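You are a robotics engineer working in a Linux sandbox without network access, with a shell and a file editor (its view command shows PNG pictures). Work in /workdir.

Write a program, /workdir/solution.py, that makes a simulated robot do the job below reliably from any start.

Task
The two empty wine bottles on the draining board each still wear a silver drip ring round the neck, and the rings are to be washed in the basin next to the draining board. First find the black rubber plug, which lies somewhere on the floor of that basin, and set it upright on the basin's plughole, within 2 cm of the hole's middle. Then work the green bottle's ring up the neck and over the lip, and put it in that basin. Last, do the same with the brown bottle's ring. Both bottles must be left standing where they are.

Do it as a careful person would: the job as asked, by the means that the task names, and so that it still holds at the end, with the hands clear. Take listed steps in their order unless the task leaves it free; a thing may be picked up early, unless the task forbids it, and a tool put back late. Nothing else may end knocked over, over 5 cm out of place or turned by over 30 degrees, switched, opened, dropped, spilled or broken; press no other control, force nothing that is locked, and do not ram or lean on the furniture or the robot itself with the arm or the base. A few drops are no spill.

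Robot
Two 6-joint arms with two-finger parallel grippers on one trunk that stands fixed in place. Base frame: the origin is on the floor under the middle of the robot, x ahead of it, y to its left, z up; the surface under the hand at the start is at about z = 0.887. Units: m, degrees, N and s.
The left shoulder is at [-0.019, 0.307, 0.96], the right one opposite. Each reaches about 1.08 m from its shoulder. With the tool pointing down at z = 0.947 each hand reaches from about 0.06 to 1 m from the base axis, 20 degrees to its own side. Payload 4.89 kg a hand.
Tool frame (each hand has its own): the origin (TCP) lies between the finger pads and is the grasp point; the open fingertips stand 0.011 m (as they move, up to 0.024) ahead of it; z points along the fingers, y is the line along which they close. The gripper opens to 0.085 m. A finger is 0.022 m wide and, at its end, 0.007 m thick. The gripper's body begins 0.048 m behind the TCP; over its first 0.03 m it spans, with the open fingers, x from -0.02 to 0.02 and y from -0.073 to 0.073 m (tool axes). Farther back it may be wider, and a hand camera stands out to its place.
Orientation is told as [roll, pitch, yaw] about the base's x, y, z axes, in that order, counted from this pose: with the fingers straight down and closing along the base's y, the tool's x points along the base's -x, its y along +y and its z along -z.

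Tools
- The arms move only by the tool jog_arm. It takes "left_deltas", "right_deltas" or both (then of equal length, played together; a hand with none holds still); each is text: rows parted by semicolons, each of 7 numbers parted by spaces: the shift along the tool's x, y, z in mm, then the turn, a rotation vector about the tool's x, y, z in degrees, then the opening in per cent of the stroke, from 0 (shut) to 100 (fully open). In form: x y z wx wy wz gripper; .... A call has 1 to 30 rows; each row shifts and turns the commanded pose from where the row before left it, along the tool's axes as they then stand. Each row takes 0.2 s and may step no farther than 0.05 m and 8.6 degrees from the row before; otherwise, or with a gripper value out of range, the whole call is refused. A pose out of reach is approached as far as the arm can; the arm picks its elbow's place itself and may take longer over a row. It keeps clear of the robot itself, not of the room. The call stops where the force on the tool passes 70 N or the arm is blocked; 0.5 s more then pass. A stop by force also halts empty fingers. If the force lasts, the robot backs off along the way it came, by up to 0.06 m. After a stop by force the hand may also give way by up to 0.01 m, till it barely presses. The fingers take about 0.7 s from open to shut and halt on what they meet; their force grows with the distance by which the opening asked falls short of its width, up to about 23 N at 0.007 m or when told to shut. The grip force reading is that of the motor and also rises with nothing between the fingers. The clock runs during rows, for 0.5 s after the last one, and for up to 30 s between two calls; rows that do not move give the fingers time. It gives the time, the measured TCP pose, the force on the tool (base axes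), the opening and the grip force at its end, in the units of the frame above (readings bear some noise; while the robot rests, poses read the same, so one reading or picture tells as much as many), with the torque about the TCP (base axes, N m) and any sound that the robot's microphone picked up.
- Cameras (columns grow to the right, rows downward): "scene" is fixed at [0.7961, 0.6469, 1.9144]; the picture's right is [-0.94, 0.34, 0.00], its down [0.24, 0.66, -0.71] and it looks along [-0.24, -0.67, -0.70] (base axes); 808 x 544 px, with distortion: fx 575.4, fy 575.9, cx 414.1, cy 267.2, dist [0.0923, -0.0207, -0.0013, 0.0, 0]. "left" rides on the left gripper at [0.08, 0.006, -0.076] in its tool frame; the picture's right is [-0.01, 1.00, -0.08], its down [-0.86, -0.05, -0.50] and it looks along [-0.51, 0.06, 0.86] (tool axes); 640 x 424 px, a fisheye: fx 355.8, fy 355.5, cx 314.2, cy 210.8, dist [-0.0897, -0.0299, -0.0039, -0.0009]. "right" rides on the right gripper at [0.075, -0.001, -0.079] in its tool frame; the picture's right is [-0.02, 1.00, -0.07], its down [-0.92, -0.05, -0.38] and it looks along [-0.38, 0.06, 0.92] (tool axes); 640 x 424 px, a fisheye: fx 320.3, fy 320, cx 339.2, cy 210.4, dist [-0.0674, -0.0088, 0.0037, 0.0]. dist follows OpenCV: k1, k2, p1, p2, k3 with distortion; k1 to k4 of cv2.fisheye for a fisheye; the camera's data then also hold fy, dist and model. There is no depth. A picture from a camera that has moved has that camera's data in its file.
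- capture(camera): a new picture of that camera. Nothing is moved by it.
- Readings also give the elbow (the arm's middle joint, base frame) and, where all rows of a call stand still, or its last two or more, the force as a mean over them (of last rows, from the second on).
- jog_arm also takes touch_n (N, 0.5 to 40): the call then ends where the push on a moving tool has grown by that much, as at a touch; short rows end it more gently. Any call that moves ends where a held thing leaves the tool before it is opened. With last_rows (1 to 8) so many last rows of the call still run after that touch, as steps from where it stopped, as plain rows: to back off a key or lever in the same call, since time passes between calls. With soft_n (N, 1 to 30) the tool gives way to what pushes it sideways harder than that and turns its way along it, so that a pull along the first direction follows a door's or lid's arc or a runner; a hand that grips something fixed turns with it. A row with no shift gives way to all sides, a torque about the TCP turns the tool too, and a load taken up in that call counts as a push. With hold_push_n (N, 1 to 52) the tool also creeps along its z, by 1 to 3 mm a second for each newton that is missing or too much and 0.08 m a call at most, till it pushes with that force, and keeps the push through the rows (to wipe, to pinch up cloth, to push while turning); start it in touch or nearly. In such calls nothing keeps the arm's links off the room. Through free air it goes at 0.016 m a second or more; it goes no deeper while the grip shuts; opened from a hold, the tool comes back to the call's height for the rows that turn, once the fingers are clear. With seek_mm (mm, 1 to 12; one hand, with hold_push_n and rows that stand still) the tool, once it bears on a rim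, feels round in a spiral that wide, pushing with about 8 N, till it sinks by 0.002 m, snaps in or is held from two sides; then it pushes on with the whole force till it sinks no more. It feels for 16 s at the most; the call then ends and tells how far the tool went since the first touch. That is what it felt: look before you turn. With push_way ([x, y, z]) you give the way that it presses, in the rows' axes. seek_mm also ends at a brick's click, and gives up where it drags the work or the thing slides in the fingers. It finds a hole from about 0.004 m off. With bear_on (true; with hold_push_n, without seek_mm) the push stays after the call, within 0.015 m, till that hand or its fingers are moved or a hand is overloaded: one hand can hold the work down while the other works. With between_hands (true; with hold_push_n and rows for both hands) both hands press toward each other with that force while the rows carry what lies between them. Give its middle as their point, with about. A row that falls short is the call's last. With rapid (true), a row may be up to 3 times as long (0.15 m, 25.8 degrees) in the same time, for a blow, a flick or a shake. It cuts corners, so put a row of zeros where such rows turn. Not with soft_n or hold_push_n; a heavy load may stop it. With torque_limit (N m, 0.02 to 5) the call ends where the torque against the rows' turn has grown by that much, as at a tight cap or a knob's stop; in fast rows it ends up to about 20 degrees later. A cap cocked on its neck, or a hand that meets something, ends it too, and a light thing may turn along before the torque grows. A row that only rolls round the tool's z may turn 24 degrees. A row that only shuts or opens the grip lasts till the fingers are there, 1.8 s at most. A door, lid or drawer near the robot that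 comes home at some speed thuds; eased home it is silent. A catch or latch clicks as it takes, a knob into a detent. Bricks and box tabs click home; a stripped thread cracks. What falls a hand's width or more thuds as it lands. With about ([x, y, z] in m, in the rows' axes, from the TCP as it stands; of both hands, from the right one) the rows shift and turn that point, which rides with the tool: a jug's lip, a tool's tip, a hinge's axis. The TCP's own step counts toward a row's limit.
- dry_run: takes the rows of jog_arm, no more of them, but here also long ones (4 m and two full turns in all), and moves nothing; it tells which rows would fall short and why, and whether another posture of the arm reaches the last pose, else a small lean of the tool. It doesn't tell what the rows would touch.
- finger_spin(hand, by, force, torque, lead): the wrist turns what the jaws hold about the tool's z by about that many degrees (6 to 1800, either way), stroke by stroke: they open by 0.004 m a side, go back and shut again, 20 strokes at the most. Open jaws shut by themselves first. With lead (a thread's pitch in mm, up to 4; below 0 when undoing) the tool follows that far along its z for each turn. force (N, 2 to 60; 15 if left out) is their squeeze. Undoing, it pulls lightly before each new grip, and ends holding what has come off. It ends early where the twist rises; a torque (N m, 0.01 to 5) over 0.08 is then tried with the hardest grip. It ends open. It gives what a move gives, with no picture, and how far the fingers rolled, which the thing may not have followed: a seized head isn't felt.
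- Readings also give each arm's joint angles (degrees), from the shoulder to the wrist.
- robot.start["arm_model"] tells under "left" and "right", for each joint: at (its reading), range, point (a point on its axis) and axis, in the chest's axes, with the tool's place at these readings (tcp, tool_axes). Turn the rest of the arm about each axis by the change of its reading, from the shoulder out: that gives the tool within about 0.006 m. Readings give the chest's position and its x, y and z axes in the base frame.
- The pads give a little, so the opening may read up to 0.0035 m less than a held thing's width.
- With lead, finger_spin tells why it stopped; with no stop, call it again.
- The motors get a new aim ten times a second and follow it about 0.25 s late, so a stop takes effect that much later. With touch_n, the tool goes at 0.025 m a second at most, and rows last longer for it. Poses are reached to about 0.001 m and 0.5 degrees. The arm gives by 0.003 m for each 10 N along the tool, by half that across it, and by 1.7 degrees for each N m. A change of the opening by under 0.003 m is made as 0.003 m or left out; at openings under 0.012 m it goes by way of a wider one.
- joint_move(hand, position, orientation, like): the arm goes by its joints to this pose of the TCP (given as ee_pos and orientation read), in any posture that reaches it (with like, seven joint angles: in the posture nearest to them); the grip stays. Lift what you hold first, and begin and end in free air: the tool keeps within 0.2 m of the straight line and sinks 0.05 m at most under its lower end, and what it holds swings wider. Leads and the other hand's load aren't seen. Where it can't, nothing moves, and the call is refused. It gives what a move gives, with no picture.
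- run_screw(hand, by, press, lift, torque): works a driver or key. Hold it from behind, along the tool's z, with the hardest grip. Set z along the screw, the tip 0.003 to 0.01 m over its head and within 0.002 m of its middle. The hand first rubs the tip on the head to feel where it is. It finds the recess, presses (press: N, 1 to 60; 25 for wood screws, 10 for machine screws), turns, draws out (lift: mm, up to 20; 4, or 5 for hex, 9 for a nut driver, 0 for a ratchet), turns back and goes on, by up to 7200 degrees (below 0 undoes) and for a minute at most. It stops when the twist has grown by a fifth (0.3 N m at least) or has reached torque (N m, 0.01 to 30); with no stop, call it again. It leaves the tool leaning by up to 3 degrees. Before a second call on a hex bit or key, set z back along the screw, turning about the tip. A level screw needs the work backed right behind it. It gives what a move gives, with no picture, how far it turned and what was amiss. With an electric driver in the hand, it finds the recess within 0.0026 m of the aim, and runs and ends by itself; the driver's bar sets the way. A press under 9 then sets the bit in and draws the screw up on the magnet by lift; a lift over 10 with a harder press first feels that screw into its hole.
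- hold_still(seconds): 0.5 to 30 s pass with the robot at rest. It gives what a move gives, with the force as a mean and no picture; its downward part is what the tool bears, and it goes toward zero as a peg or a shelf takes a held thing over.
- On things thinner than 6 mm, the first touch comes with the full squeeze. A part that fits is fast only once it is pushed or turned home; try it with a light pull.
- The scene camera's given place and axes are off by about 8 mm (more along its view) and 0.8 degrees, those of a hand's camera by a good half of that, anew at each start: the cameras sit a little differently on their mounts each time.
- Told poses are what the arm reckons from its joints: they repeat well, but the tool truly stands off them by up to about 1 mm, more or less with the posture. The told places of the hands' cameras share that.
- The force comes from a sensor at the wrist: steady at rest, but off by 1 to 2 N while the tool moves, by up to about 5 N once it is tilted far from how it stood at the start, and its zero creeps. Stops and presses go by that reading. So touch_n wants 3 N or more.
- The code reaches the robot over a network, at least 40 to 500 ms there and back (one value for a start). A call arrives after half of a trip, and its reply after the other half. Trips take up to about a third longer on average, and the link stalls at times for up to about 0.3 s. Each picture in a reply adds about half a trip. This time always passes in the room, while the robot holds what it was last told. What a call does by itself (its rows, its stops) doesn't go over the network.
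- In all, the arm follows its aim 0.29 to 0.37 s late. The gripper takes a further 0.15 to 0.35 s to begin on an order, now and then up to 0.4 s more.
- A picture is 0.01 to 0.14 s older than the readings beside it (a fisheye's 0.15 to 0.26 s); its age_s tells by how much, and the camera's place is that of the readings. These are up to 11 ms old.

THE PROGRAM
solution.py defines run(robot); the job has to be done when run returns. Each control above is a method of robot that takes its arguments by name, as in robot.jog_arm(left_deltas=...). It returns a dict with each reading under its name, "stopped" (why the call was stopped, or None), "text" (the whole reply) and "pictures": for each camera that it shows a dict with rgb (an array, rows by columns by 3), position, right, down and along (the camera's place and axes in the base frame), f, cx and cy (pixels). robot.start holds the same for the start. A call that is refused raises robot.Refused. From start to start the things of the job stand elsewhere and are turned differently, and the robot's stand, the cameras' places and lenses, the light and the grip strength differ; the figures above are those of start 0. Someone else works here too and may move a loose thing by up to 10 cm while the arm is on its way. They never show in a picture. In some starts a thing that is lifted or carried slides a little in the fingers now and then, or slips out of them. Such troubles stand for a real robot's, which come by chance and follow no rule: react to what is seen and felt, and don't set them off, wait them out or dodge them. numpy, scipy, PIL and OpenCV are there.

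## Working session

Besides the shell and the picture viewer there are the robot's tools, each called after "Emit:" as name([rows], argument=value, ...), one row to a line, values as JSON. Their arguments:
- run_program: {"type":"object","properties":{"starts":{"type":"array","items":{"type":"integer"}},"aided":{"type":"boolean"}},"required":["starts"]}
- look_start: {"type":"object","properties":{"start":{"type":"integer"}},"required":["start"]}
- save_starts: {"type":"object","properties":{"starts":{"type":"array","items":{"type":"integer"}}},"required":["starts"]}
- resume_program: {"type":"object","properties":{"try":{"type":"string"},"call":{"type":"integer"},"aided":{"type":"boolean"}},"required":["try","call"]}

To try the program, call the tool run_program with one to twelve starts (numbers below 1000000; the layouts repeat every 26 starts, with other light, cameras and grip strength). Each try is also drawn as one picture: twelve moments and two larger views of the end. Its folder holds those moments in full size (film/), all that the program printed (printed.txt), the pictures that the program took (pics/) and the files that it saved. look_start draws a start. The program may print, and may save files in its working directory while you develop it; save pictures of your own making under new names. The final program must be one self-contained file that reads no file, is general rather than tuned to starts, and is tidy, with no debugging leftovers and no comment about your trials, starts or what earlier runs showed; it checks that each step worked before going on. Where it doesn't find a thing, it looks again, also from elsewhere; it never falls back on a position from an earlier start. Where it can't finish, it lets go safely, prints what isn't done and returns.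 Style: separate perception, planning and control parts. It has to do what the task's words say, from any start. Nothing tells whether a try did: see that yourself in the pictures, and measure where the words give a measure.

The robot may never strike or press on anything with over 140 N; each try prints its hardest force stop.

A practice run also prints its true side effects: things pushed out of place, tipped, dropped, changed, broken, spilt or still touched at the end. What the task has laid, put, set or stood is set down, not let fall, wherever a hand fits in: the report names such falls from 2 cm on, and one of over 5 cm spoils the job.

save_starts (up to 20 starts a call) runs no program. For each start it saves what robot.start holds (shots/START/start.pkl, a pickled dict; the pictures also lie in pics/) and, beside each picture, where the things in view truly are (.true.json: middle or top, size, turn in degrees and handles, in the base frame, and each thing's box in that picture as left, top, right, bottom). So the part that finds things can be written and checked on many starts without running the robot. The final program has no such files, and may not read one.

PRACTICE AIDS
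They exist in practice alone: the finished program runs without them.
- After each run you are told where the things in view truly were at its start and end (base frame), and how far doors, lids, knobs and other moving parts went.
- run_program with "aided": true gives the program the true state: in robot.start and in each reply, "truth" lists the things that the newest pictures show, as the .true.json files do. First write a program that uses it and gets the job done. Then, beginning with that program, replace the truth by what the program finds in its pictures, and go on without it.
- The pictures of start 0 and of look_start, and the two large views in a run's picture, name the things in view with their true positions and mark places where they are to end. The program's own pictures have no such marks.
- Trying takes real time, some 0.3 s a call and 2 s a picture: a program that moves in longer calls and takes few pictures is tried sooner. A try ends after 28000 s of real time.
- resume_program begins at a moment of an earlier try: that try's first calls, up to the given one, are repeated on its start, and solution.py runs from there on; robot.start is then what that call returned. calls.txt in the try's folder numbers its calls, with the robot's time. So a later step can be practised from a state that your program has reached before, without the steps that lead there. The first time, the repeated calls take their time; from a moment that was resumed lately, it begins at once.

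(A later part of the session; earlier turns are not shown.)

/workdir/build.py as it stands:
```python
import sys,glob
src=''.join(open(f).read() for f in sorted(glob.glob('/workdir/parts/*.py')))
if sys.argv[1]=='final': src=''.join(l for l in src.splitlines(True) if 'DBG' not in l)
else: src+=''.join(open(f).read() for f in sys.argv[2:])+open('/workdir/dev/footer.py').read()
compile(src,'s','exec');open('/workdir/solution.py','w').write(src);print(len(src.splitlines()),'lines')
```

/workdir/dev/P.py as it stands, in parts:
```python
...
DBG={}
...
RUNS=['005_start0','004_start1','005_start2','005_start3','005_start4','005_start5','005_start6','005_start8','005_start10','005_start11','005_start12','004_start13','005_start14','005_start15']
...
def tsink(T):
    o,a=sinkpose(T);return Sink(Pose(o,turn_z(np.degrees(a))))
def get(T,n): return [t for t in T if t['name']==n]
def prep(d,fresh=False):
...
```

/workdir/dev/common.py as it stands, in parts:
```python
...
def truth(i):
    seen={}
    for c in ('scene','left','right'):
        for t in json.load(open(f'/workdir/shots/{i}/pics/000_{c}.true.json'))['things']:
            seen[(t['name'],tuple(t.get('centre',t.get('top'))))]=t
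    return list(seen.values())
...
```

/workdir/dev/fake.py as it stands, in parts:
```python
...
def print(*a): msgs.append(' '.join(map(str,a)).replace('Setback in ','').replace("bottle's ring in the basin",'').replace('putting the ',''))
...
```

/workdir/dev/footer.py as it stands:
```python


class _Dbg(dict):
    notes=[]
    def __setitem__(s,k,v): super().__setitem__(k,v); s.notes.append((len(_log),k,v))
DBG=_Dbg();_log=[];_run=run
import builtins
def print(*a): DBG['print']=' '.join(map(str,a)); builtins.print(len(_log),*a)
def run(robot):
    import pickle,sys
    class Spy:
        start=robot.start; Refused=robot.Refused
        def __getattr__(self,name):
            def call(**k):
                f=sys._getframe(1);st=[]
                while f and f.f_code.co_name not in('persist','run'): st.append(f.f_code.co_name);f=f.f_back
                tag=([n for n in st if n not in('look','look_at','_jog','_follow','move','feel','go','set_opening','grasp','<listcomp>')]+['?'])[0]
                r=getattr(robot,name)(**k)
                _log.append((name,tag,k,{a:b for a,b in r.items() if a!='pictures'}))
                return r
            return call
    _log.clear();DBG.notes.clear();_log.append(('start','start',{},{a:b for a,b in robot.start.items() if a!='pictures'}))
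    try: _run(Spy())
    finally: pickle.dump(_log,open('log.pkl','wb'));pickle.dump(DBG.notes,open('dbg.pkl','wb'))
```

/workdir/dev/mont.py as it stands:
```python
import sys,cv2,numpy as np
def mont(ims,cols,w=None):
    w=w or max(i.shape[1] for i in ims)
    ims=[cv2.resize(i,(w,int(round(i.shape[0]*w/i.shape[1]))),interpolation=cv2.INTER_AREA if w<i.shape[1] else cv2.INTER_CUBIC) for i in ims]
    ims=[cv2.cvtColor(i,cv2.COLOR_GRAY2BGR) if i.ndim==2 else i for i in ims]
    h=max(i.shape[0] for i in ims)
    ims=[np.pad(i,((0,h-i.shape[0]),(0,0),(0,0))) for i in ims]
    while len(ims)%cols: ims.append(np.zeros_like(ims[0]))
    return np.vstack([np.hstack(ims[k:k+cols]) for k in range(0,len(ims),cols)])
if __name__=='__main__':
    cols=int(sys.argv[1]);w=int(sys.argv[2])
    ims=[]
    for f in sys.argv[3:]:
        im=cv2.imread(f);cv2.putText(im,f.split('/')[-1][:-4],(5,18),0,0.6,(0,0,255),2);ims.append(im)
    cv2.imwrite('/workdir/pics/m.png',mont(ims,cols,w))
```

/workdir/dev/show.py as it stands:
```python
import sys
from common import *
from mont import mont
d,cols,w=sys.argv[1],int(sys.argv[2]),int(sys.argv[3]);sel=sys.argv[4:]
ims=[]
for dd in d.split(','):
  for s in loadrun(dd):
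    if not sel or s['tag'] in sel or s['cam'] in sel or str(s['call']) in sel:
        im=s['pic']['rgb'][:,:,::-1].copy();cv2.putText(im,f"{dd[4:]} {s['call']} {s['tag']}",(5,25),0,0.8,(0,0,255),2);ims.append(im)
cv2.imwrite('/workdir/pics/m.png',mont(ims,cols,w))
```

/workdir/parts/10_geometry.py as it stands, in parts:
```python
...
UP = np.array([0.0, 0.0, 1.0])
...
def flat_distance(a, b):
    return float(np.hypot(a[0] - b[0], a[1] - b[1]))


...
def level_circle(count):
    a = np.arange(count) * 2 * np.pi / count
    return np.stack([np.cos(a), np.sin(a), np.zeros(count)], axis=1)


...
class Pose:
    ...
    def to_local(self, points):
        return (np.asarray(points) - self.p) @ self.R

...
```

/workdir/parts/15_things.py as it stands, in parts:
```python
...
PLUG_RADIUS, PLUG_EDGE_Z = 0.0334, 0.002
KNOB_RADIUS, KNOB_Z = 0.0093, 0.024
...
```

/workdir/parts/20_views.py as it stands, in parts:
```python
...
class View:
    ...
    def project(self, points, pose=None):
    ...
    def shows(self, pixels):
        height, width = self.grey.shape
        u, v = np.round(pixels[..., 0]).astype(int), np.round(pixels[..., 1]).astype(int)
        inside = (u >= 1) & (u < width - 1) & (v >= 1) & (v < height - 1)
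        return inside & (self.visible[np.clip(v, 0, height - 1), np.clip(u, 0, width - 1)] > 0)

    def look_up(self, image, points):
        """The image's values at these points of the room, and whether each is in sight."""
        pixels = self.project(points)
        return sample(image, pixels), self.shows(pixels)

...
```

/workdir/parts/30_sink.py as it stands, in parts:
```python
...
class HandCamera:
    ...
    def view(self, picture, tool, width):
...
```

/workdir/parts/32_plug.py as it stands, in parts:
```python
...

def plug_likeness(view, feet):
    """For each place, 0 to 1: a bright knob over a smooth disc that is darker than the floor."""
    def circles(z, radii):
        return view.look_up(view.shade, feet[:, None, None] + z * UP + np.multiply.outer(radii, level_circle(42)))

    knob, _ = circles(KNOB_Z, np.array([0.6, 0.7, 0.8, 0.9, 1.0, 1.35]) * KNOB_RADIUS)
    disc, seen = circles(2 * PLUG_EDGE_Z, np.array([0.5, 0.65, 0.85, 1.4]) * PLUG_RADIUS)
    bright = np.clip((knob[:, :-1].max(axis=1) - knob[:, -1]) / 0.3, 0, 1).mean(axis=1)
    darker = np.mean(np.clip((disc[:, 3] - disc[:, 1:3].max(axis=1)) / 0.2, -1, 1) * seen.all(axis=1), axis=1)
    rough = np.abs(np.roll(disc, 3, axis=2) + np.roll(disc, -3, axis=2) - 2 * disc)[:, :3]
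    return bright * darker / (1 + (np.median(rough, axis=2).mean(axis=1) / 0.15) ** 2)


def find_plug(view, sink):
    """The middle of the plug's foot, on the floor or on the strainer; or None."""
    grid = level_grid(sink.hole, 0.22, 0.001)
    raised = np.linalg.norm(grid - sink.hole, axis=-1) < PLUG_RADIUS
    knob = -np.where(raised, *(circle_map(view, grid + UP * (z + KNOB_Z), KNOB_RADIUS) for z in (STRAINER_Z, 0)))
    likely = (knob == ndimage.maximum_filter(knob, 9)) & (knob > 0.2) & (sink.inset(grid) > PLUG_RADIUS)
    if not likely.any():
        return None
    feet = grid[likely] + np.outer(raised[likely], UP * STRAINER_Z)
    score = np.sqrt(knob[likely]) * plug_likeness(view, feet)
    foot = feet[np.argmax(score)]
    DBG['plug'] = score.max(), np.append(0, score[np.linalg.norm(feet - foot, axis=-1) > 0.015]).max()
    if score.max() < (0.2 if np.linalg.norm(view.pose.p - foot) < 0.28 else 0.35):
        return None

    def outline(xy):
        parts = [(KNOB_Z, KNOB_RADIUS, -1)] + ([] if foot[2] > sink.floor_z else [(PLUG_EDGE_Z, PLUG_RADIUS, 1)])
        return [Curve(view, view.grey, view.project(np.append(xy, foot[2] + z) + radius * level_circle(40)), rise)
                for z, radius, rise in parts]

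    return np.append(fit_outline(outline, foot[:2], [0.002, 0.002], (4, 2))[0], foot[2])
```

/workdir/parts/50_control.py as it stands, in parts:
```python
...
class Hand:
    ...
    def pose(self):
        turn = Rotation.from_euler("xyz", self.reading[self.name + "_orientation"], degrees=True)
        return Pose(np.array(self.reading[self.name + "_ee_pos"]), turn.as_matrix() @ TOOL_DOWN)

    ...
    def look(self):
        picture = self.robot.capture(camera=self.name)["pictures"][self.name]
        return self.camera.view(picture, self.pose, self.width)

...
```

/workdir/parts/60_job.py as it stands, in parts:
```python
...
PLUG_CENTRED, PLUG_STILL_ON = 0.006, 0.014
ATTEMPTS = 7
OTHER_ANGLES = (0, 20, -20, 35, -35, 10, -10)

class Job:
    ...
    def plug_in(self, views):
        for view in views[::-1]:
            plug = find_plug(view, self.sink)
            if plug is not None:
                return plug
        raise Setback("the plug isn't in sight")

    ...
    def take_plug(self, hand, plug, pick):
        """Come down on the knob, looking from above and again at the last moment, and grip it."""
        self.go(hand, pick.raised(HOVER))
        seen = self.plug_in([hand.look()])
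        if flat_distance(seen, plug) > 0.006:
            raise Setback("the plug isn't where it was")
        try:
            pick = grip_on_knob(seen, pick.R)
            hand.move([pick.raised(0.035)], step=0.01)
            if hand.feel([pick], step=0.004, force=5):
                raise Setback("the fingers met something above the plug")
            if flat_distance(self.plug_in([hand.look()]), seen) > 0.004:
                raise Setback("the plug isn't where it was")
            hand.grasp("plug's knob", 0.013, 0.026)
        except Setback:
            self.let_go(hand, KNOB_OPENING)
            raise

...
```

```bash
cd /workdir && cat parts/50_control.py dev/fake.py
```

```text
# ========================================================================= control

class Setback(Exception):
    """A step didn't work; the job may try it again."""


class Hand:
    """One arm's commanded pose and opening, its readings and camera, and the calls that move it."""

    def __init__(self, robot, name):
        self.robot, self.name, self.reading = robot, name, robot.start
        chest = Pose(np.array(robot.start["chest position"]), np.array(robot.start["chest axes"]).T)
        self.arm, self.camera = Arm(robot.start["arm_model"][name], chest), HandCamera()
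        self.aim, self.opening = self.pose, min(self.width, STROKE)
        self.first_view = self.camera.view(robot.start["pictures"][name], self.pose, self.width)

    @property
    def pose(self):
        turn = Rotation.from_euler("xyz", self.reading[self.name + "_orientation"], degrees=True)
        return Pose(np.array(self.reading[self.name + "_ee_pos"]), turn.as_matrix() @ TOOL_DOWN)

    @property
    def width(self):
        return self.reading[self.name + "_width"]

    @property
    def holding(self):
        return self.opening == 0 and self.width > 0.008

    def look(self):
        picture = self.robot.capture(camera=self.name)["pictures"][self.name]
        return self.camera.view(picture, self.pose, self.width)

    def move(self, poses, step=0.045):
        """Go straight from pose to pose through free air and come to rest."""
        self._follow(poses, step, rest=2)

    def feel(self, poses, step, force):
        """Go slowly and stop at a touch. Tells whether there was one."""
        return self._follow(poses, step, rest=2, touch_n=force)

    def set_opening(self, opening):
        self.opening = opening
        self._follow([], 1.0, rest=3)

    def grasp(self, name, least, most):
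        """Shut the fingers on a thing whose width lies in that range."""
        self.set_opening(0.0)
        width = self.width
        if not least < width < most:
            raise Setback(f"the fingers shut to {1000 * width:.0f} mm, so they don't hold the {name}")

    def _follow(self, poses, step, rest, **options):
        aims = [self.aim]
        for pose in poses:
            aims += aims[-1].steps_to(pose, step, 8.3)
        aims += [aims[-1]] * rest
        for first in range(0, len(aims) - 1, 30):
            was_holding = self.holding and bool(poses)
            reached = first + self._jog(aims[first:first + 31], options)
            stopped = self.reading["stopped"] or ""
            if "left the tool" in stopped or (was_holding and not self.holding):
                self._jog([self.aim] * 4, {})
                raise Setback("what the fingers held slipped out")
            touched = "as was asked" in stopped
            astray = np.linalg.norm(self.aim.p - self.pose.p) > 0.012
            if "leant on" in self.reading["text"] or astray or (stopped and not touched):
                self._jog(self._way_back(aims[:reached + 1]), {})
                raise Setback(f"the {self.name} arm was held back on its way")
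            if touched:
                return True
        return False

    def _way_back(self, aims):
        way = [self.aim]
        for aim in aims[::-1]:
            way += way[-1].steps_to(aim, 0.02, 8.3)
            if np.linalg.norm(aim.p - self.aim.p) > 0.03:
                break
        return way[:31]

    def _jog(self, aims, options):
        """One call through these aims, the first being the present one. Returns the last one passed."""
        rows = [" ".join(f"{v:.3f}" for v in (*1000 * a.to_local(b.p), *a.turn_to(b), 100 * self.opening / STROKE))
                for a, b in zip(aims, aims[1:])]
        self.reading = self.robot.jog_arm(**{self.name + "_deltas": ";".join(rows)}, **options)
        stopped, measured = self.reading["stopped"], self.pose
        if not stopped:
            self.aim = measured if "now the measured one" in self.reading["text"] else aims[-1]
            return len(rows)
        line = [(k, pose) for k, (a, b) in enumerate(zip(aims, aims[1:])) for pose in a.steps_to(b, 0.0003, 1)]
        passed, nearest = min(line, key=lambda point: np.linalg.norm(point[1].p - measured.p))
        self.aim = nearest if "on the row's line" in stopped else measured
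        return passed


import sys,time,glob,collections,traceback
from common import load,truth,sinkpose
DBG={}
for f in sorted(glob.glob('/workdir/parts/*.py')): exec(compile(open(f).read(),f,'exec'))
import builtins
class Fake:
    class Refused(Exception): pass
    def __init__(s,i,slip):
        s.rng=r=np.random.default_rng(i);s.start=load(i%16);T=truth(i%16);s.r=dict(s.start);s.rows=0;s.slip=slip;s.ming=(1,'');s.used=[]
        o,a=sinkpose(T);s.sink=Sink(Pose(o,turn_z(np.degrees(a))))
        B=sorted([t for t in T if 'bottle' in t['name']],key=lambda t:-t['centre'][1])
        feet=[np.array([*t['centre'][:2],o[2]]) for t in B];s.plug=np.array([*[t for t in T if t['name']=='sink plug'][0]['centre'][:2],s.sink.floor_z])
        if i>=16:
            s.sink=Sink(Pose(np.array([r.uniform(.66,.83),r.uniform(-.08,.18),r.uniform(.875,.9)]),turn_z(r.uniform(-7,8))))
            while True:
                feet=sorted(s.sink.frame.to_base(np.c_[r.uniform(-.23,.27,2),r.uniform(-.61,-.25,2),[0,0]]),key=lambda f:-f[1])
                if flat_distance(*feet)>.125: break
            while True:
                s.plug=s.sink.frame.to_base([r.uniform(-.15,.12),r.uniform(-.135,.135),-BASIN_DEPTH])
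                if .06<flat_distance(s.plug,s.sink.hole)<.155: break
        s.B={c:Bottle(c,f,B[0]['size'][2],B[0]['size'][0]/2) for c,f in zip(('green','brown'),feet)}
        s.obj={'plug':s.plug+UP*KNOB_Z,**{c:b.ring for c,b in s.B.items()}};s.held={};s.axis={c:UP for c in s.B}
        s.P={n:Pose(np.array(s.r[n+'_ee_pos']),Rotation.from_euler('xyz',s.r[n+'_orientation'],degrees=True).as_matrix()@TOOL_DOWN) for n in('left','right')}
        chest=Pose(np.array(s.start["chest position"]),np.array(s.start["chest axes"]).T);s.arm={n:Arm(s.start['arm_model'][n],chest) for n in s.P}
    def capture(s,camera): return s.start
    def jog_arm(s,left_deltas=None,right_deltas=None,**k):
        n='left' if left_deltas else 'right';P=s.P[n];stop=None;rows=(left_deltas or right_deltas).split(';');assert len(rows)<=30;way=[]
        for row in rows:
            v=np.array(row.split(),float);s.rows+=1
            assert np.linalg.norm(v[:3])<=50 and np.linalg.norm(v[3:6])<=8.6
            Q=Pose(P.to_base(v[:3]/1000),P.R@Rotation.from_rotvec(v[3:6],degrees=True).as_matrix());way+=P.steps_to(Q,.02,5);P=Q
            if v[6]>0: s.held.pop(n,None)
            elif n not in s.held and not v[:6].any():
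                for o,p in s.obj.items():
                    if np.linalg.norm(p-P.p)<.022: s.held[n]=(o,P.to_local(p));s.used.append(n[0]+o[0])
            if n in s.held:
                o,l=s.held[n];s.obj[o]=p=P.to_base(l)
                if s.rng.random()<s.slip*np.linalg.norm(v[:3])/1000:
                    del s.held[n];stop='the held thing left the tool';s.slip/=3
                    if o=='plug': p[2]=s.sink.floor_z+KNOB_Z
                    elif flat_distance(p,s.B[o].foot)<.01: p[:]=s.B[o].ring
                    else:
                        s.axis[o]=UP if s.rng.random()<.5 else heading(s.rng.uniform(0,180))
                        p[2]=(s.sink.floor_z if s.sink.inset(p)>0 else s.sink.rim_z)+(.015 if s.axis[o][2] else .023)
                    break
        o='left' if n=='right' else 'right'
        rods=s.arm[o].rods(s.P[o])+[r for b in s.B.values() if min(flat_distance(w.p,b.foot) for w in way)>.06 for r in bottle_rods(b,0)]
        pl=Planner(s.arm[n],Room(s.sink,[],rods));lo,hi=pl.arm.low,pl.arm.high;pl.arm.low,pl.arm.high=lo-4,hi+4
        g=pl.pose_gaps(way,opening=.05,tips=False).min();pl.arm.low,pl.arm.high=lo,hi
        s.ming=min(s.ming,(round(float(g),4),[f.name for f in traceback.extract_stack() if '60_job' in f.filename and f.name not in('go','look_at')][-1]))
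        s.P[n]=P;s.r=dict(s.r,stopped=stop,text='');s.r[n+'_ee_pos']=P.p;s.r[n+'_orientation']=Rotation.from_matrix(P.R@TOOL_DOWN).as_euler('xyz',degrees=True)
        s.r[n+'_width']=({'plug':.02}.get(s.held[n][0],.045) if n in s.held else v[6]*0.00085)
        return s.r
_view=HandCamera.view
HandCamera.view=lambda c,p,t,w: (setattr(c,'fits_left',0) or _view(c,p,t,w)) if c.in_tool is None else None
find_sink=lambda v:F.sink; fit_sink=lambda v,s:F.sink; fit_hole=lambda v,s:F.sink.hole
measure_bottle=lambda v,s,c:F.B[c] if len(v)>1 else None; fit_bottle=lambda v,b:(F.B[b.colour],[1]); bottle_shift=lambda *a,**k:np.zeros(3)
find_ring_on=lambda v,b:b if np.linalg.norm(F.obj[b.colour]-b.ring)<.01 else None
find_plug=lambda v,s:np.append(F.obj['plug'][:2],s.floor_z)
find_loose_rings=lambda v,m,h,ok:[Ring(F.obj[c].copy(),F.axis[c]) for c in F.B if abs(F.obj[c][2]-m[2])<.05 and ok(F.obj[c]) and flat_distance(F.obj[c],m)<h*1.4+.03]
def print(*a): msgs.append(' '.join(map(str,a)).replace('Setback in ','').replace("bottle's ring in the basin",'').replace('putting the ',''))
for i in range(int(sys.argv[1]),int(sys.argv[2])):
    F=Fake(i,float(sys.argv[3]));t=time.time();msgs=[]
    run(F)
    if len(sys.argv)<5 or not msgs[-1].startswith('Done') or F.ming[0]<float(sys.argv[4]):
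        builtins.print(i,F.rows,round(time.time()-t),F.ming,' '.join(F.used),[(100*F.sink.frame.to_local(p)[:2]).round().astype(int).tolist() for p in (F.plug,F.B['green'].foot,F.B['brown'].foot)],F.sink.frame.p[:2].round(2),[(m[:70],c) for m,c in collections.Counter(msgs[:-1]).items()],msgs[-1][:8],flush=True)
```

```bash
cd /workdir && python - <<'E'
import re
s=open('parts/32_plug.py').read()
a=s.index('def plug_likeness');b=s.index('def find_plug')
s=s[:a]+'''def plug_likeness(view, feet):
    """For each place, 0 to 1: a bright knob over a smooth disc that is darker than the floor."""
    def circles(z, radii):
        return view.look_up(view.shade, feet[:, None, None] + z * UP + np.multiply.outer(radii, level_circle(42)))

    knob, _ = circles(KNOB_Z, np.array([0.6, 0.7, 0.8, 0.9, 1.0, 1.35]) * KNOB_RADIUS)
    bright = np.clip((knob[:, :-1].max(axis=1) - knob[:, -1]) / 0.3, 0, 1).mean(axis=1)
    disc, disc_seen = circles(2 * PLUG_EDGE_Z, np.array([0.5, 0.65, 0.85]) * PLUG_RADIUS)
    floor, floor_seen = circles(0, np.array([1.2, 1.4]) * PLUG_RADIUS)
    seen = disc_seen.all(axis=1) & floor_seen.any(axis=1)
    step = np.clip(((floor * floor_seen).max(axis=1) - disc[:, 1:].max(axis=1)) / 0.2, -1, 1)
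    darker = (step * seen).mean(axis=1) / np.maximum(seen.mean(axis=1), SEEN)
    rough = np.median(np.abs(np.roll(disc, 3, axis=2) + np.roll(disc, -3, axis=2) - 2 * disc), axis=2).mean(axis=1)
    distance = np.minimum(np.linalg.norm(feet - view.pose.p, axis=1), 0.4)
    return bright * darker / (1 + (rough * distance / 0.06) ** 2)


'''+s[b:]
s=s.replace('SEEN','0.6')
open('parts/32_plug.py','w').write(s)
E
cd dev && cat > t_plug.py <<'E'
from P import *
from multiprocessing import Pool
NEW=sorted(os.path.basename(f) for f in glob.glob('/workdir/runs/'+(sys.argv[1] if len(sys.argv)>1 else '007')+'_start*') if os.path.isdir(f))
def one(d):
    S,M=prep(d);ts=tsink(S[0]['truth']);out=[];cnt={}
    for s in S:
        if s['tag'] not in('basin','floor','hover','atplug','plugged','final','survey_sink','seat_plug','take_plug','survey_basin'): continue
        cnt[s['tag']]=cnt.get(s['tag'],0)+1
        if cnt[s['tag']]>4: continue
        DBG.pop('plug',None)
        p=find_plug(s['view'],ts);tp=get(s['truth'] or [],'sink plug');sc=DBG.get('plug',(0,0))
        c=np.append(tp[0]['centre'][:2],ts.floor_z) if tp else None
        vis=tp and s['view'].shows(s['view'].project(c+UP*KNOB_Z+KNOB_RADIUS*level_circle(12))).mean()
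        out.append((d,s['call'],s['tag'],round(sc[0],2),round(sc[1],2),None if p is None or not tp else round(1000*flat_distance(p,c),1),vis or 0,p is not None,np.linalg.norm(s['view'].pose.p-ts.hole)<0.28))
    return out
R=sum(Pool(2).map(one,(RUNS if len(sys.argv)<2 else [])+NEW),[])
for tag in sorted({r[2] for r in R}):
    A=[r for r in R if r[2]==tag and r[6]>0.9 and r[5] is not None and r[5]<10]
    if A: print(tag,len(A),'true',sorted(r[3] for r in A)[:4],'false',sorted(r[4] for r in A)[-3:],'err',sorted(r[5] for r in A)[-3:])
for r in R:
    if not(r[6]>0.9 and r[5] is not None and r[5]<10): print(r)
E
time python t_plug.py | sed 's/np.float64//g; s/np\.//g'
```

```text
atplug 15 true [(0.47), (0.48), (0.48), (0.49)] false [(0.16), (0.18), (0.19)] err [1.6, 1.7, 2.2]
basin 14 true [(0.74), (0.74), (0.78), (0.79)] false [(0.08), (0.08), (0.1)] err [3.4, 3.6, 4.2]
final 15 true [(0.71), (0.79), (0.8), (0.86)] false [(0.14), (0.15), (0.18)] err [3.3, 4.9, 8.7]
floor 14 true [(0.65), (0.76), (0.81), (0.81)] false [(0.19), (0.2), (0.22)] err [2.0, 2.5, 2.7]
hover 15 true [(0.77), (0.8), (0.81), (0.84)] false [(0.14), (0.14), (0.16)] err [1.4, 1.4, 2.1]
plugged 15 true [(0.73), (0.75), (0.83), (0.85)] false [(0.13), (0.13), (0.19)] err [1.3, 1.9, 2.0]
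seat_plug 36 true [(0.44), (0.52), (0.52), (0.53)] false [(0.25), (0.29), (0.3)] err [3.5, 3.8, 3.9]
survey_basin 48 true [(0.65), (0.69), (0.71), (0.73)] false [(0.19), (0.19), (0.21)] err [2.5, 3.0, 3.0]
survey_sink 24 true [(0.56), (0.73), (0.76), (0.79)] false [(0.17), (0.18), (0.25)] err [2.9, 3.2, 3.3]
take_plug 37 true [(0.37), (0.45), (0.46), (0.47)] false [(0.2), (0.22), (0.25)] err [1.9, 2.2, 2.3]
('005_start0', 76, 'final', (0.77), (0.17), 11.1, (1.0), True, False_)
('004_start1', 13, 'atplug', (0.08), (0.07), None, (1.0), False, False_)
('005_start2', 75, 'final', (0.67), (0.12), 25.5, (1.0), True, False_)
('005_start3', 75, 'final', (0.9), (0.05), 21.3, (1.0), True, False_)
('005_start4', 76, 'final', (0.72), (0.12), 24.1, (1.0), True, False_)
('005_start5', 75, 'final', (0.67), (0.15), 27.5, (1.0), True, False_)
('005_start6', 75, 'final', (0.08), (0.07), None, (1.0), False, False_)
('005_start8', 75, 'final', (0.84), (0.14), 16.1, (1.0), True, False_)
('005_start10', 76, 'final', (0.17), (0.05), None, (1.0), False, False_)
('005_start11', 87, 'final', (0.11), (0.1), None, (1.0), False, False_)
('004_start13', 13, 'atplug', (0.06), (0.06), None, (1.0), False, False_)
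('005_start14', 75, 'final', (0.4), (0.04), 40.3, (1.0), True, False_)
('005_start15', 75, 'final', (0.14), (0.05), None, (1.0), False, False_)
('007_start12', 13, 'seat_plug', (0.55), (0.15), 0.9, (0.8333333333333334), True, True_)
('007_start4', 15, 'take_plug', (0.2), (0.08), 1.1, (0.4166666666666667), True, True_)
('007_start6', 11, 'seat_plug', (0.13), (0.05), None, 0, False, True_)
real	0m45.727s
user	0m50.775s
sys	0m5.376s
```

```bash
cd /workdir && sed -i "s/axis=-1) > 0.015\]).max()/axis=-1) > 0.045]).max()/" parts/32_plug.py && cd dev && python t_plug.py | sed 's/np.float64//g; s/np\.//g' | head -10; python show.py 004_start1,004_start13,007_start6 3 400 13 11
```

```text
atplug 15 true [(0.47), (0.48), (0.48), (0.49)] false [(0.16), (0.18), (0.19)] err [1.6, 1.7, 2.2]
basin 14 true [(0.74), (0.74), (0.78), (0.79)] false [(0.08), (0.08), (0.1)] err [3.4, 3.6, 4.2]
final 15 true [(0.71), (0.79), (0.8), (0.86)] false [(0.14), (0.15), (0.18)] err [3.3, 4.9, 8.7]
floor 14 true [(0.65), (0.76), (0.81), (0.81)] false [(0.19), (0.2), (0.22)] err [2.0, 2.5, 2.7]
hover 15 true [(0.77), (0.8), (0.81), (0.84)] false [(0.12), (0.14), (0.16)] err [1.4, 1.4, 2.1]
plugged 15 true [(0.73), (0.75), (0.83), (0.85)] false [(0.13), (0.13), (0.19)] err [1.3, 1.9, 2.0]
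seat_plug 36 true [(0.44), (0.52), (0.52), (0.53)] false [(0.25), (0.29), (0.3)] err [3.5, 3.8, 3.9]
survey_basin 48 true [(0.65), (0.69), (0.71), (0.73)] false [(0.19), (0.19), (0.21)] err [2.5, 3.0, 3.0]
survey_sink 24 true [(0.56), (0.73), (0.76), (0.79)] false [(0.17), (0.18), (0.25)] err [2.9, 3.2, 3.3]
take_plug 37 true [(0.37), (0.45), (0.46), (0.47)] false [(0.2), (0.22), (0.25)] err [1.9, 2.2, 2.3]
```

View /workdir/pics/m.png

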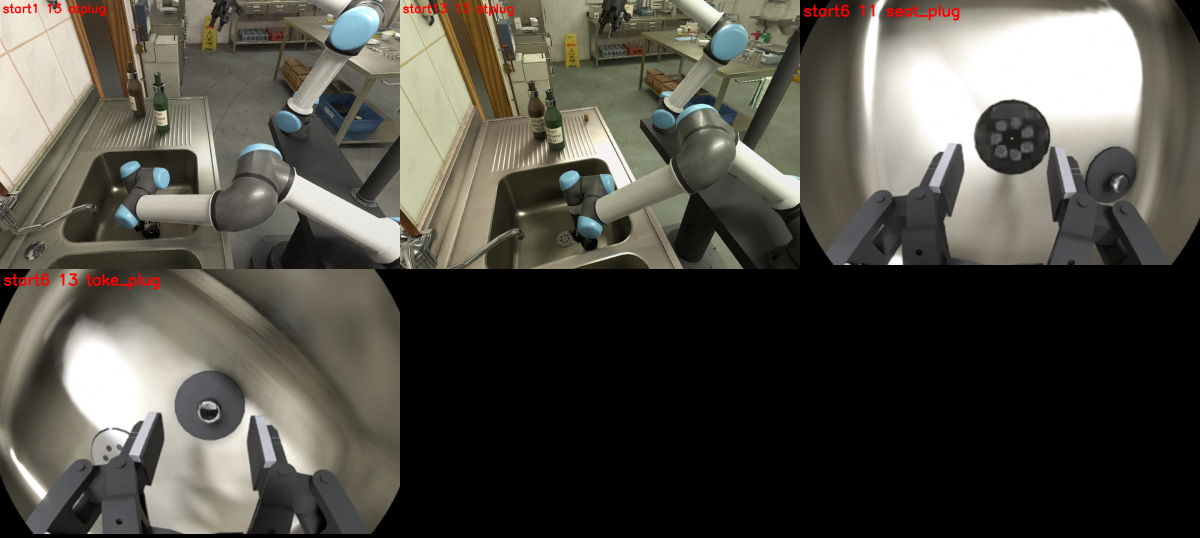

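```bash
cd /workdir && python - <<'E'
s=open('parts/32_plug.py').read()
s=s.replace("if score.max() < (0.2 if np.linalg.norm(view.pose.p - foot) < 0.28 else 0.35):","if score.max() < 0.33:")
open('parts/32_plug.py','w').write(s)
s=open('parts/60_job.py').read()
s=s.replace('''            if flat_distance(self.plug_in([hand.look()]), seen) > 0.004:
''','''            last = find_plug(hand.look(), self.sink)
            if last is not None and flat_distance(last, seen) > 0.004:
''').replace("ATTEMPTS = 7\n","")
open('parts/60_job.py','w').write(s)
E
python build.py dev; cd dev; cat > /tmp/s.py <<'E'
import sys; sys.path.insert(0,'/workdir/dev')
from P import *
for i in range(16):
    T=truth(i);s=tsink(T)
    print(i,(100*s.frame.p).round(),round(s.yaw),[(t['name'][:9],(100*s.frame.to_local(np.array(t['centre']))[:2]).round(1).tolist()) for t in T if t['name']=='sink plug' or 'bottle' in t['name']])
for d in ('007_start2','007_start4'):
    S,M=prep(d);s=tsink(S[0]['truth']);print(d,[(100*s.frame.to_local(np.array(get(x['truth'],'sink plug')[0]['centre']))[:2]).round(1) for x in S if get(x['truth'] or [],'sink plug')][-1])
E
python /tmp/s.py
```

```text
1495 lines
0 [75.  2. 89.] -4 [('sink plug', [-12.3, -6.5]), ('empty win', [-20.5, -25.4]), ('empty win', [-19.2, -55.2])]
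1 [79.  8. 88.] 6 [('sink plug', [-2.7, 6.2]), ('empty win', [-6.2, -35.0]), ('empty win', [7.9, -48.9])]
2 [78. 16. 90.] 7 [('sink plug', [-6.3, -4.3]), ('empty win', [-0.1, -33.8]), ('empty win', [14.8, -39.9])]
3 [78. -6. 89.] -5 [('sink plug', [-6.8, -5.9]), ('empty win', [-18.3, -33.5]), ('empty win', [-0.2, -55.8])]
4 [74. 11. 88.] 4 [('sink plug', [2.4, 10.8]), ('empty win', [-21.2, -46.9]), ('empty win', [-7.0, -53.0])]
5 [73.  1. 89.] 2 [('sink plug', [6.3, 5.1]), ('empty win', [10.1, -33.4]), ('empty win', [27.0, -35.7])]
6 [75. -4. 90.] -5 [('sink plug', [3.5, 11.3]), ('empty win', [5.0, -28.8]), ('empty win', [18.6, -36.2])]
7 [81.  3. 90.] 3 [('sink plug', [-8.8, 4.8]), ('empty win', [-7.9, -45.0]), ('empty win', [9.4, -51.7])]
8 [79.  1. 88.] -3 [('sink plug', [-13.6, -5.0]), ('empty win', [-1.0, -33.2]), ('empty win', [15.5, -48.0])]
9 [79. -4. 88.] -5 [('sink plug', [-8.6, 10.7]), ('empty win', [-10.3, -35.4]), ('empty win', [5.3, -46.7])]
10 [81.  9. 89.] 3 [('sink plug', [-12.5, -1.0]), ('empty win', [-2.2, -40.4]), ('empty win', [17.9, -44.1])]
11 [67. 15. 88.] 5 [('sink plug', [-1.6, 12.9]), ('empty win', [-11.8, -38.4]), ('empty win', [4.4, -47.7])]
12 [73. 10. 88.] 4 [('sink plug', [-5.2, -7.5]), ('empty win', [5.4, -45.3]), ('empty win', [21.4, -59.4])]
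13 [74.  5. 89.] 1 [('sink plug', [-9.7, 4.7]), ('empty win', [-2.8, -32.7]), ('empty win', [4.0, -43.8])]
14 [78.  6. 88.] 0 [('sink plug', [-2.9, 5.6]), ('empty win', [-10.9, -51.6]), ('empty win', [12.5, -58.2])]
15 [77.  8. 88.] 5 [('sink plug', [8.5, 10.6]), ('empty win', [-7.7, -35.9]), ('empty win', [3.5, -52.2])]
007_start2 [-7.4  5.6]
007_start4 [ 8.5 10.2]
```

Emit:
run_program(starts=[0,2,4,7,8,10,11,13,14,15], aided=true)

```text
start 0: the program ran to its end; ended at 225 s after 95 calls; force stops 0; side effects: none; picture: runs/008_start0/film.png
truly, at the start (base frame, m): sink plug middle [0.62, -0.041, 0.661], turned 50.0 degrees; right sink bowl plughole top [0.747, 0.015, 0.647], turned -94.0 degrees; napkin ring middle [0.525, -0.224, 1.115], turned 180.0 degrees; right sink bowl middle [0.747, 0.015, 0.761], turned -94.0 degrees; napkin ring middle [0.517, -0.522, 1.115], turned 172.0 degrees; empty wine bottle middle [0.525, -0.224, 1.031], turned 180.0 degrees; empty wine bottle middle [0.517, -0.522, 1.031], turned 172.0 degrees; wine cork middle [0.45, -0.49, 0.908], turned -60.0 degrees
truly, at the end (base frame, m): sink plug middle [0.746, 0.016, 0.668], turned 46.0 degrees; right sink bowl plughole top [0.747, 0.015, 0.647], turned -94.0 degrees; napkin ring middle [0.814, 0.081, 0.661], turned -45.0 degrees; right sink bowl middle [0.747, 0.015, 0.761], turned -94.0 degrees; napkin ring middle [0.612, 0.052, 0.661], turned 66.0 degrees; empty wine bottle middle [0.525, -0.224, 1.031], turned 180.0 degrees; empty wine bottle middle [0.517, -0.522, 1.031], turned 172.0 degrees; wine cork middle [0.45, -0.49, 0.908], turned -60.0 degrees
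truly, parts that move: mixer spout turns from -45 (shut) to 45 (open) degrees: 19 at the start, 19 to 19 on the way, 19 at the end; mixer lever turns from 0 (shut) to 28 (open) degrees: -0 at the start, -0 to -0 on the way, -0 at the end; mixer head turns from -60 (shut) to 60 (open) degrees: -60 at the start, -60 to -60 on the way, -60 at the end
96 Done: the plug is on and both rings are in the basin.

start 2: the program ran to its end; ended at 213 s after 97 calls; force stops 0; side effects: none; picture: runs/008_start2/film.png
truly, at the start (base frame, m): sink plug middle [0.718, 0.11, 0.671], turned 41.0 degrees; right sink bowl plughole top [0.775, 0.16, 0.656], turned -83.0 degrees; napkin ring middle [0.815, -0.176, 1.117], turned 130.0 degrees; right sink bowl middle [0.775, 0.16, 0.77], turned -83.0 degrees; napkin ring middle [0.971, -0.218, 1.117], turned 141.0 degrees; empty wine bottle middle [0.815, -0.176, 1.032], turned 130.0 degrees; empty wine bottle middle [0.971, -0.218, 1.032], turned 141.0 degrees
truly, at the end (base frame, m): sink plug middle [0.773, 0.161, 0.678], turned 40.0 degrees; right sink bowl plughole top [0.775, 0.16, 0.656], turned -83.0 degrees; napkin ring middle [0.859, 0.217, 0.672], turned -123.0 degrees; right sink bowl middle [0.775, 0.16, 0.77], turned -83.0 degrees; napkin ring middle [0.652, 0.111, 0.672], turned -12.0 degrees; empty wine bottle middle [0.815, -0.176, 1.032], turned 130.0 degrees; empty wine bottle middle [0.971, -0.218, 1.032], turned 141.0 degrees
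truly, parts that move: mixer spout turns from -45 (shut) to 45 (open) degrees: 19 at the start, 19 to 19 on the way, 19 at the end; mixer lever turns from 0 (shut) to 28 (open) degrees: -0 at the start, -0 to -0 on the way, -0 at the end; mixer head turns from -60 (shut) to 60 (open) degrees: -60 at the start, -60 to -60 on the way, -60 at the end; extractor switch turns from -10 (shut) to 10 (open) degrees: -10 at the start, -10 to -10 on the way, -10 at the end
14 Setback in setting the plug on the plughole: the plug isn't where it was
98 Done: the plug is on and both rings are in the basin.

start 4: the program ran to its end; ended at 192 s after 89 calls; force stops 0; side effects: none; picture: runs/008_start4/film.png
truly, at the start (base frame, m): sink plug middle [0.751, 0.217, 0.654], turned 71.0 degrees; right sink bowl plughole top [0.735, 0.108, 0.639], turned -86.0 degrees; napkin ring middle [0.556, -0.375, 1.134], turned -124.0 degrees; right sink bowl middle [0.735, 0.108, 0.753], turned -86.0 degrees; napkin ring middle [0.702, -0.426, 1.134], turned 86.0 degrees; empty wine bottle middle [0.556, -0.375, 1.036], turned -124.0 degrees; empty wine bottle middle [0.702, -0.426, 1.036], turned 86.0 degrees
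truly, at the end (base frame, m): sink plug middle [0.734, 0.108, 0.66], turned 115.0 degrees; right sink bowl plughole top [0.735, 0.108, 0.639], turned -86.0 degrees; napkin ring middle [0.652, 0.034, 0.655], turned 133.0 degrees; right sink bowl middle [0.735, 0.108, 0.753], turned -86.0 degrees; napkin ring middle [0.596, 0.169, 0.655], turned -143.0 degrees; empty wine bottle middle [0.556, -0.375, 1.036], turned -124.0 degrees; empty wine bottle middle [0.702, -0.425, 1.036], turned 86.0 degrees
truly, parts that move: mixer spout turns from -45 (shut) to 45 (open) degrees: 19 at the start, 19 to 19 on the way, 19 at the end; mixer lever turns from 0 (shut) to 28 (open) degrees: -0 at the start, -0 to -0 on the way, -0 at the end; mixer head turns from -60 (shut) to 60 (open) degrees: -60 at the start, -60 to -60 on the way, -60 at the end
90 Done: the plug is on and both rings are in the basin.

start 7: the program ran to its end; ended at 213 s after 110 calls; force stops 0; side effects: none; picture: runs/008_start7/film.png
truly, at the start (base frame, m): sink plug middle [0.722, 0.07, 0.671], turned 66.0 degrees; right sink bowl plughole top [0.812, 0.027, 0.657], turned -87.0 degrees; napkin ring middle [0.757, -0.427, 1.118], turned 17.0 degrees; right sink bowl middle [0.812, 0.027, 0.771], turned -87.0 degrees; napkin ring middle [0.933, -0.484, 1.118], turned 116.0 degrees; empty wine bottle middle [0.757, -0.427, 1.036], turned 17.0 degrees; empty wine bottle middle [0.933, -0.484, 1.036], turned 116.0 degrees
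truly, at the end (base frame, m): sink plug middle [0.812, 0.028, 0.678], turned 58.0 degrees; right sink bowl plughole top [0.812, 0.027, 0.657], turned -87.0 degrees; napkin ring middle [0.68, -0.043, 0.671], turned -119.0 degrees; right sink bowl middle [0.812, 0.027, 0.771], turned -87.0 degrees; napkin ring middle [0.676, 0.107, 0.671], turned -138.0 degrees; empty wine bottle middle [0.757, -0.426, 1.036], turned 17.0 degrees; empty wine bottle middle [0.933, -0.484, 1.036], turned 116.0 degrees
truly, parts that move: mixer spout turns from -45 (shut) to 45 (open) degrees: 19 at the start, 19 to 19 on the way, 19 at the end; mixer lever turns from 0 (shut) to 28 (open) degrees: -0 at the start, -0 to -0 on the way, -0 at the end; mixer head turns from -60 (shut) to 60 (open) degrees: -60 at the start, -60 to -60 on the way, -60 at the end; extractor switch turns from -10 (shut) to 10 (open) degrees: -10 at the start, -10 to -10 on the way, -10 at the end
76 Setback in putting the brown bottle's ring in the basin: what the fingers held slipped out
111 Done: the plug is on and both rings are in the basin.

start 8: the program ran to its end; ended at 183 s after 88 calls; force stops 0; side effects: none; picture: runs/008_start8/film.png
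truly, at the start (base frame, m): sink plug middle [0.65, -0.035, 0.657], turned 146.0 degrees; right sink bowl plughole top [0.788, 0.008, 0.642], turned -93.0 degrees; napkin ring middle [0.761, -0.323, 1.099], turned 85.0 degrees; right sink bowl middle [0.788, 0.008, 0.756], turned -93.0 degrees; napkin ring middle [0.918, -0.479, 1.099], turned 180.0 degrees; empty wine bottle middle [0.761, -0.323, 1.016], turned 85.0 degrees; empty wine bottle middle [0.918, -0.479, 1.016], turned 180.0 degrees; wine cork middle [0.662, -0.518, 0.903], turned -69.0 degrees
truly, at the end (base frame, m): sink plug middle [0.788, 0.009, 0.664], turned 134.0 degrees; right sink bowl plughole top [0.788, 0.008, 0.642], turned -93.0 degrees; napkin ring middle [0.725, -0.058, 0.658], turned -30.0 degrees; right sink bowl middle [0.788, 0.008, 0.756], turned -93.0 degrees; napkin ring middle [0.659, 0.081, 0.658], turned -2.0 degrees; empty wine bottle middle [0.761, -0.323, 1.016], turned 85.0 degrees; empty wine bottle middle [0.918, -0.479, 1.016], turned 180.0 degrees
truly, parts that move: mixer spout turns from -45 (shut) to 45 (open) degrees: 19 at the start, 19 to 19 on the way, 19 at the end; mixer lever turns from 0 (shut) to 28 (open) degrees: -0 at the start, -0 to -0 on the way, -0 at the end; mixer head turns from -60 (shut) to 60 (open) degrees: -60 at the start, -60 to -60 on the way, -60 at the end; extractor switch turns from -10 (shut) to 10 (open) degrees: -10 at the start, -10 to -10 on the way, -10 at the end
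89 Done: the plug is on and both rings are in the basin.

start 10: the program ran to its end; ended at 180 s after 88 calls; force stops 0; side effects: none; picture: runs/008_start10/film.png
truly, at the start (base frame, m): sink plug middle [0.683, 0.075, 0.665], turned 36.0 degrees; right sink bowl plughole top [0.807, 0.092, 0.65], turned -87.0 degrees; napkin ring middle [0.806, -0.313, 1.14], turned 156.0 degrees; right sink bowl middle [0.807, 0.092, 0.764], turned -87.0 degrees; napkin ring middle [1.009, -0.339, 1.14], turned 94.0 degrees; empty wine bottle middle [0.806, -0.313, 1.047], turned 156.0 degrees; empty wine bottle middle [1.009, -0.339, 1.047], turned 94.0 degrees
truly, at the end (base frame, m): sink plug middle [0.806, 0.093, 0.672], turned 36.0 degrees; right sink bowl plughole top [0.807, 0.092, 0.65], turned -87.0 degrees; napkin ring middle [0.673, 0.056, 0.666], turned 13.0 degrees; right sink bowl middle [0.807, 0.092, 0.764], turned -87.0 degrees; napkin ring middle [0.684, 0.145, 0.666], turned -125.0 degrees; empty wine bottle middle [0.806, -0.313, 1.047], turned 156.0 degrees; empty wine bottle middle [1.009, -0.339, 1.047], turned 94.0 degrees
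truly, parts that move: mixer spout turns from -45 (shut) to 45 (open) degrees: 19 at the start, 19 to 19 on the way, 19 at the end; mixer lever turns from 0 (shut) to 28 (open) degrees: -0 at the start, -0 to -0 on the way, -0 at the end; mixer head turns from -60 (shut) to 60 (open) degrees: -60 at the start, -60 to -60 on the way, -60 at the end; extractor switch turns from -10 (shut) to 10 (open) degrees: -10 at the start, -10 to -10 on the way, -10 at the end
89 Done: the plug is on and both rings are in the basin.

start 11: the program ran to its end; ended at 176 s after 87 calls; force stops 0; side effects: none; picture: runs/008_start11/film.png
truly, at the start (base frame, m): sink plug middle [0.643, 0.28, 0.656], turned 54.0 degrees; right sink bowl plughole top [0.67, 0.153, 0.642], turned -85.0 degrees; napkin ring middle [0.586, -0.24, 1.127], turned 28.0 degrees; right sink bowl middle [0.67, 0.153, 0.756], turned -85.0 degrees; napkin ring middle [0.755, -0.318, 1.127], turned 156.0 degrees; empty wine bottle middle [0.586, -0.24, 1.034], turned 28.0 degrees; empty wine bottle middle [0.755, -0.318, 1.034], turned 156.0 degrees; wine cork middle [0.509, -0.402, 0.902], turned -124.0 degrees
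truly, at the end (base frame, m): sink plug middle [0.671, 0.153, 0.663], turned 82.0 degrees; right sink bowl plughole top [0.67, 0.153, 0.642], turned -85.0 degrees; napkin ring middle [0.614, 0.081, 0.658], turned -89.0 degrees; right sink bowl middle [0.67, 0.153, 0.756], turned -85.0 degrees; empty wine bottle middle [0.586, -0.24, 1.034], turned 28.0 degrees; empty wine bottle middle [0.755, -0.318, 1.034], turned 156.0 degrees
truly, parts that move: mixer spout turns from -45 (shut) to 45 (open) degrees: 19 at the start, 19 to 19 on the way, 19 at the end; mixer lever turns from 0 (shut) to 28 (open) degrees: -0 at the start, -0 to -0 on the way, -0 at the end; mixer head turns from -60 (shut) to 60 (open) degrees: -60 at the start, -60 to -60 on the way, -60 at the end; extractor switch turns from -10 (shut) to 10 (open) degrees: -10 at the start, -10 to -10 on the way, -10 at the end
88 Done: the plug is on and both rings are in the basin.

start 13: the program ran to its end; ended at 172 s after 87 calls; force stops 0; side effects: none; picture: runs/008_start13/film.png
truly, at the start (base frame, m): sink plug middle [0.644, 0.096, 0.662], turned -134.0 degrees; right sink bowl plughole top [0.742, 0.051, 0.647], turned -89.0 degrees; napkin ring middle [0.719, -0.276, 1.127], turned -31.0 degrees; right sink bowl middle [0.742, 0.051, 0.761], turned -89.0 degrees; napkin ring middle [0.79, -0.386, 1.127], turned -160.0 degrees; empty wine bottle middle [0.72, -0.276, 1.033], turned 148.0 degrees; empty wine bottle middle [0.79, -0.386, 1.033], turned -177.0 degrees; wine cork middle [0.535, -0.479, 0.908], turned -39.0 degrees
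truly, at the end (base frame, m): sink plug middle [0.741, 0.053, 0.669], turned -134.0 degrees; right sink bowl plughole top [0.742, 0.051, 0.647], turned -89.0 degrees; napkin ring middle [0.681, -0.013, 0.663], turned -156.0 degrees; right sink bowl middle [0.742, 0.051, 0.761], turned -89.0 degrees; napkin ring middle [0.606, 0.119, 0.663], turned -8.0 degrees; empty wine bottle middle [0.719, -0.276, 1.033], turned 148.0 degrees; empty wine bottle middle [0.79, -0.386, 1.033], turned -177.0 degrees
truly, parts that move: mixer spout turns from -45 (shut) to 45 (open) degrees: 19 at the start, 19 to 19 on the way, 19 at the end; mixer lever turns from 0 (shut) to 28 (open) degrees: -0 at the start, -0 to -0 on the way, -0 at the end; mixer head turns from -60 (shut) to 60 (open) degrees: -60 at the start, -60 to -60 on the way, -60 at the end; extractor switch turns from -10 (shut) to 10 (open) degrees: -10 at the start, -10 to -10 on the way, -10 at the end
88 Done: the plug is on and both rings are in the basin.

start 14: the program ran to its end; ended at 180 s after 88 calls; force stops 0; side effects: none; picture: runs/008_start14/film.png
truly, at the start (base frame, m): sink plug middle [0.754, 0.113, 0.653], turned 2.0 degrees; right sink bowl plughole top [0.783, 0.057, 0.639], turned -90.0 degrees; napkin ring middle [0.674, -0.459, 1.106], turned 92.0 degrees; right sink bowl middle [0.783, 0.057, 0.753], turned -90.0 degrees; napkin ring middle [0.908, -0.525, 1.106], turned 135.0 degrees; empty wine bottle middle [0.674, -0.459, 1.02], turned 92.0 degrees; empty wine bottle middle [0.908, -0.525, 1.02], turned 135.0 degrees
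truly, at the end (base frame, m): sink plug middle [0.782, 0.058, 0.66], turned 2.0 degrees; right sink bowl plughole top [0.783, 0.057, 0.639], turned -90.0 degrees; right sink bowl middle [0.783, 0.057, 0.753], turned -90.0 degrees; empty wine bottle middle [0.674, -0.459, 1.02], turned 92.0 degrees; empty wine bottle middle [0.908, -0.525, 1.02], turned 135.0 degrees
truly, parts that move: mixer spout turns from -45 (shut) to 45 (open) degrees: 19 at the start, 19 to 19 on the way, 19 at the end; mixer lever turns from 0 (shut) to 28 (open) degrees: -0 at the start, -0 to -0 on the way, -0 at the end; mixer head turns from -60 (shut) to 60 (open) degrees: -60 at the start, -60 to -60 on the way, -60 at the end; extractor switch turns from -10 (shut) to 10 (open) degrees: -10 at the start, -10 to -10 on the way, -10 at the end
89 Done: the plug is on and both rings are in the basin.

start 15: the program ran to its end; ended at 198 s after 89 calls; force stops 0; side effects: none; picture: runs/008_start15/film.png
truly, at the start (base frame, m): sink plug middle [0.841, 0.198, 0.655], turned 83.0 degrees; right sink bowl plughole top [0.766, 0.085, 0.641], turned -85.0 degrees; napkin ring middle [0.721, -0.279, 1.115], turned 2.0 degrees; right sink bowl middle [0.766, 0.085, 0.755], turned -85.0 degrees; napkin ring middle [0.846, -0.432, 1.115], turned 10.0 degrees; empty wine bottle middle [0.721, -0.279, 1.03], turned 2.0 degrees; empty wine bottle middle [0.846, -0.432, 1.03], turned 10.0 degrees
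truly, at the end (base frame, m): sink plug middle [0.765, 0.086, 0.662], turned 75.0 degrees; right sink bowl plughole top [0.766, 0.085, 0.641], turned -85.0 degrees; right sink bowl middle [0.766, 0.085, 0.755], turned -85.0 degrees; empty wine bottle middle [0.721, -0.279, 1.03], turned 2.0 degrees; empty wine bottle middle [0.846, -0.432, 1.03], turned 10.0 degrees
truly, parts that move: mixer spout turns from -45 (shut) to 45 (open) degrees: 19 at the start, 19 to 19 on the way, 19 at the end; mixer lever turns from 0 (shut) to 28 (open) degrees: -0 at the start, -0 to -0 on the way, -0 at the end; mixer head turns from -60 (shut) to 60 (open) degrees: -60 at the start, -60 to -60 on the way, -60 at the end; extractor switch turns from -10 (shut) to 10 (open) degrees: -10 at the start, -10 to -10 on the way, -10 at the end
90 Done: the plug is on and both rings are in the basin.
```

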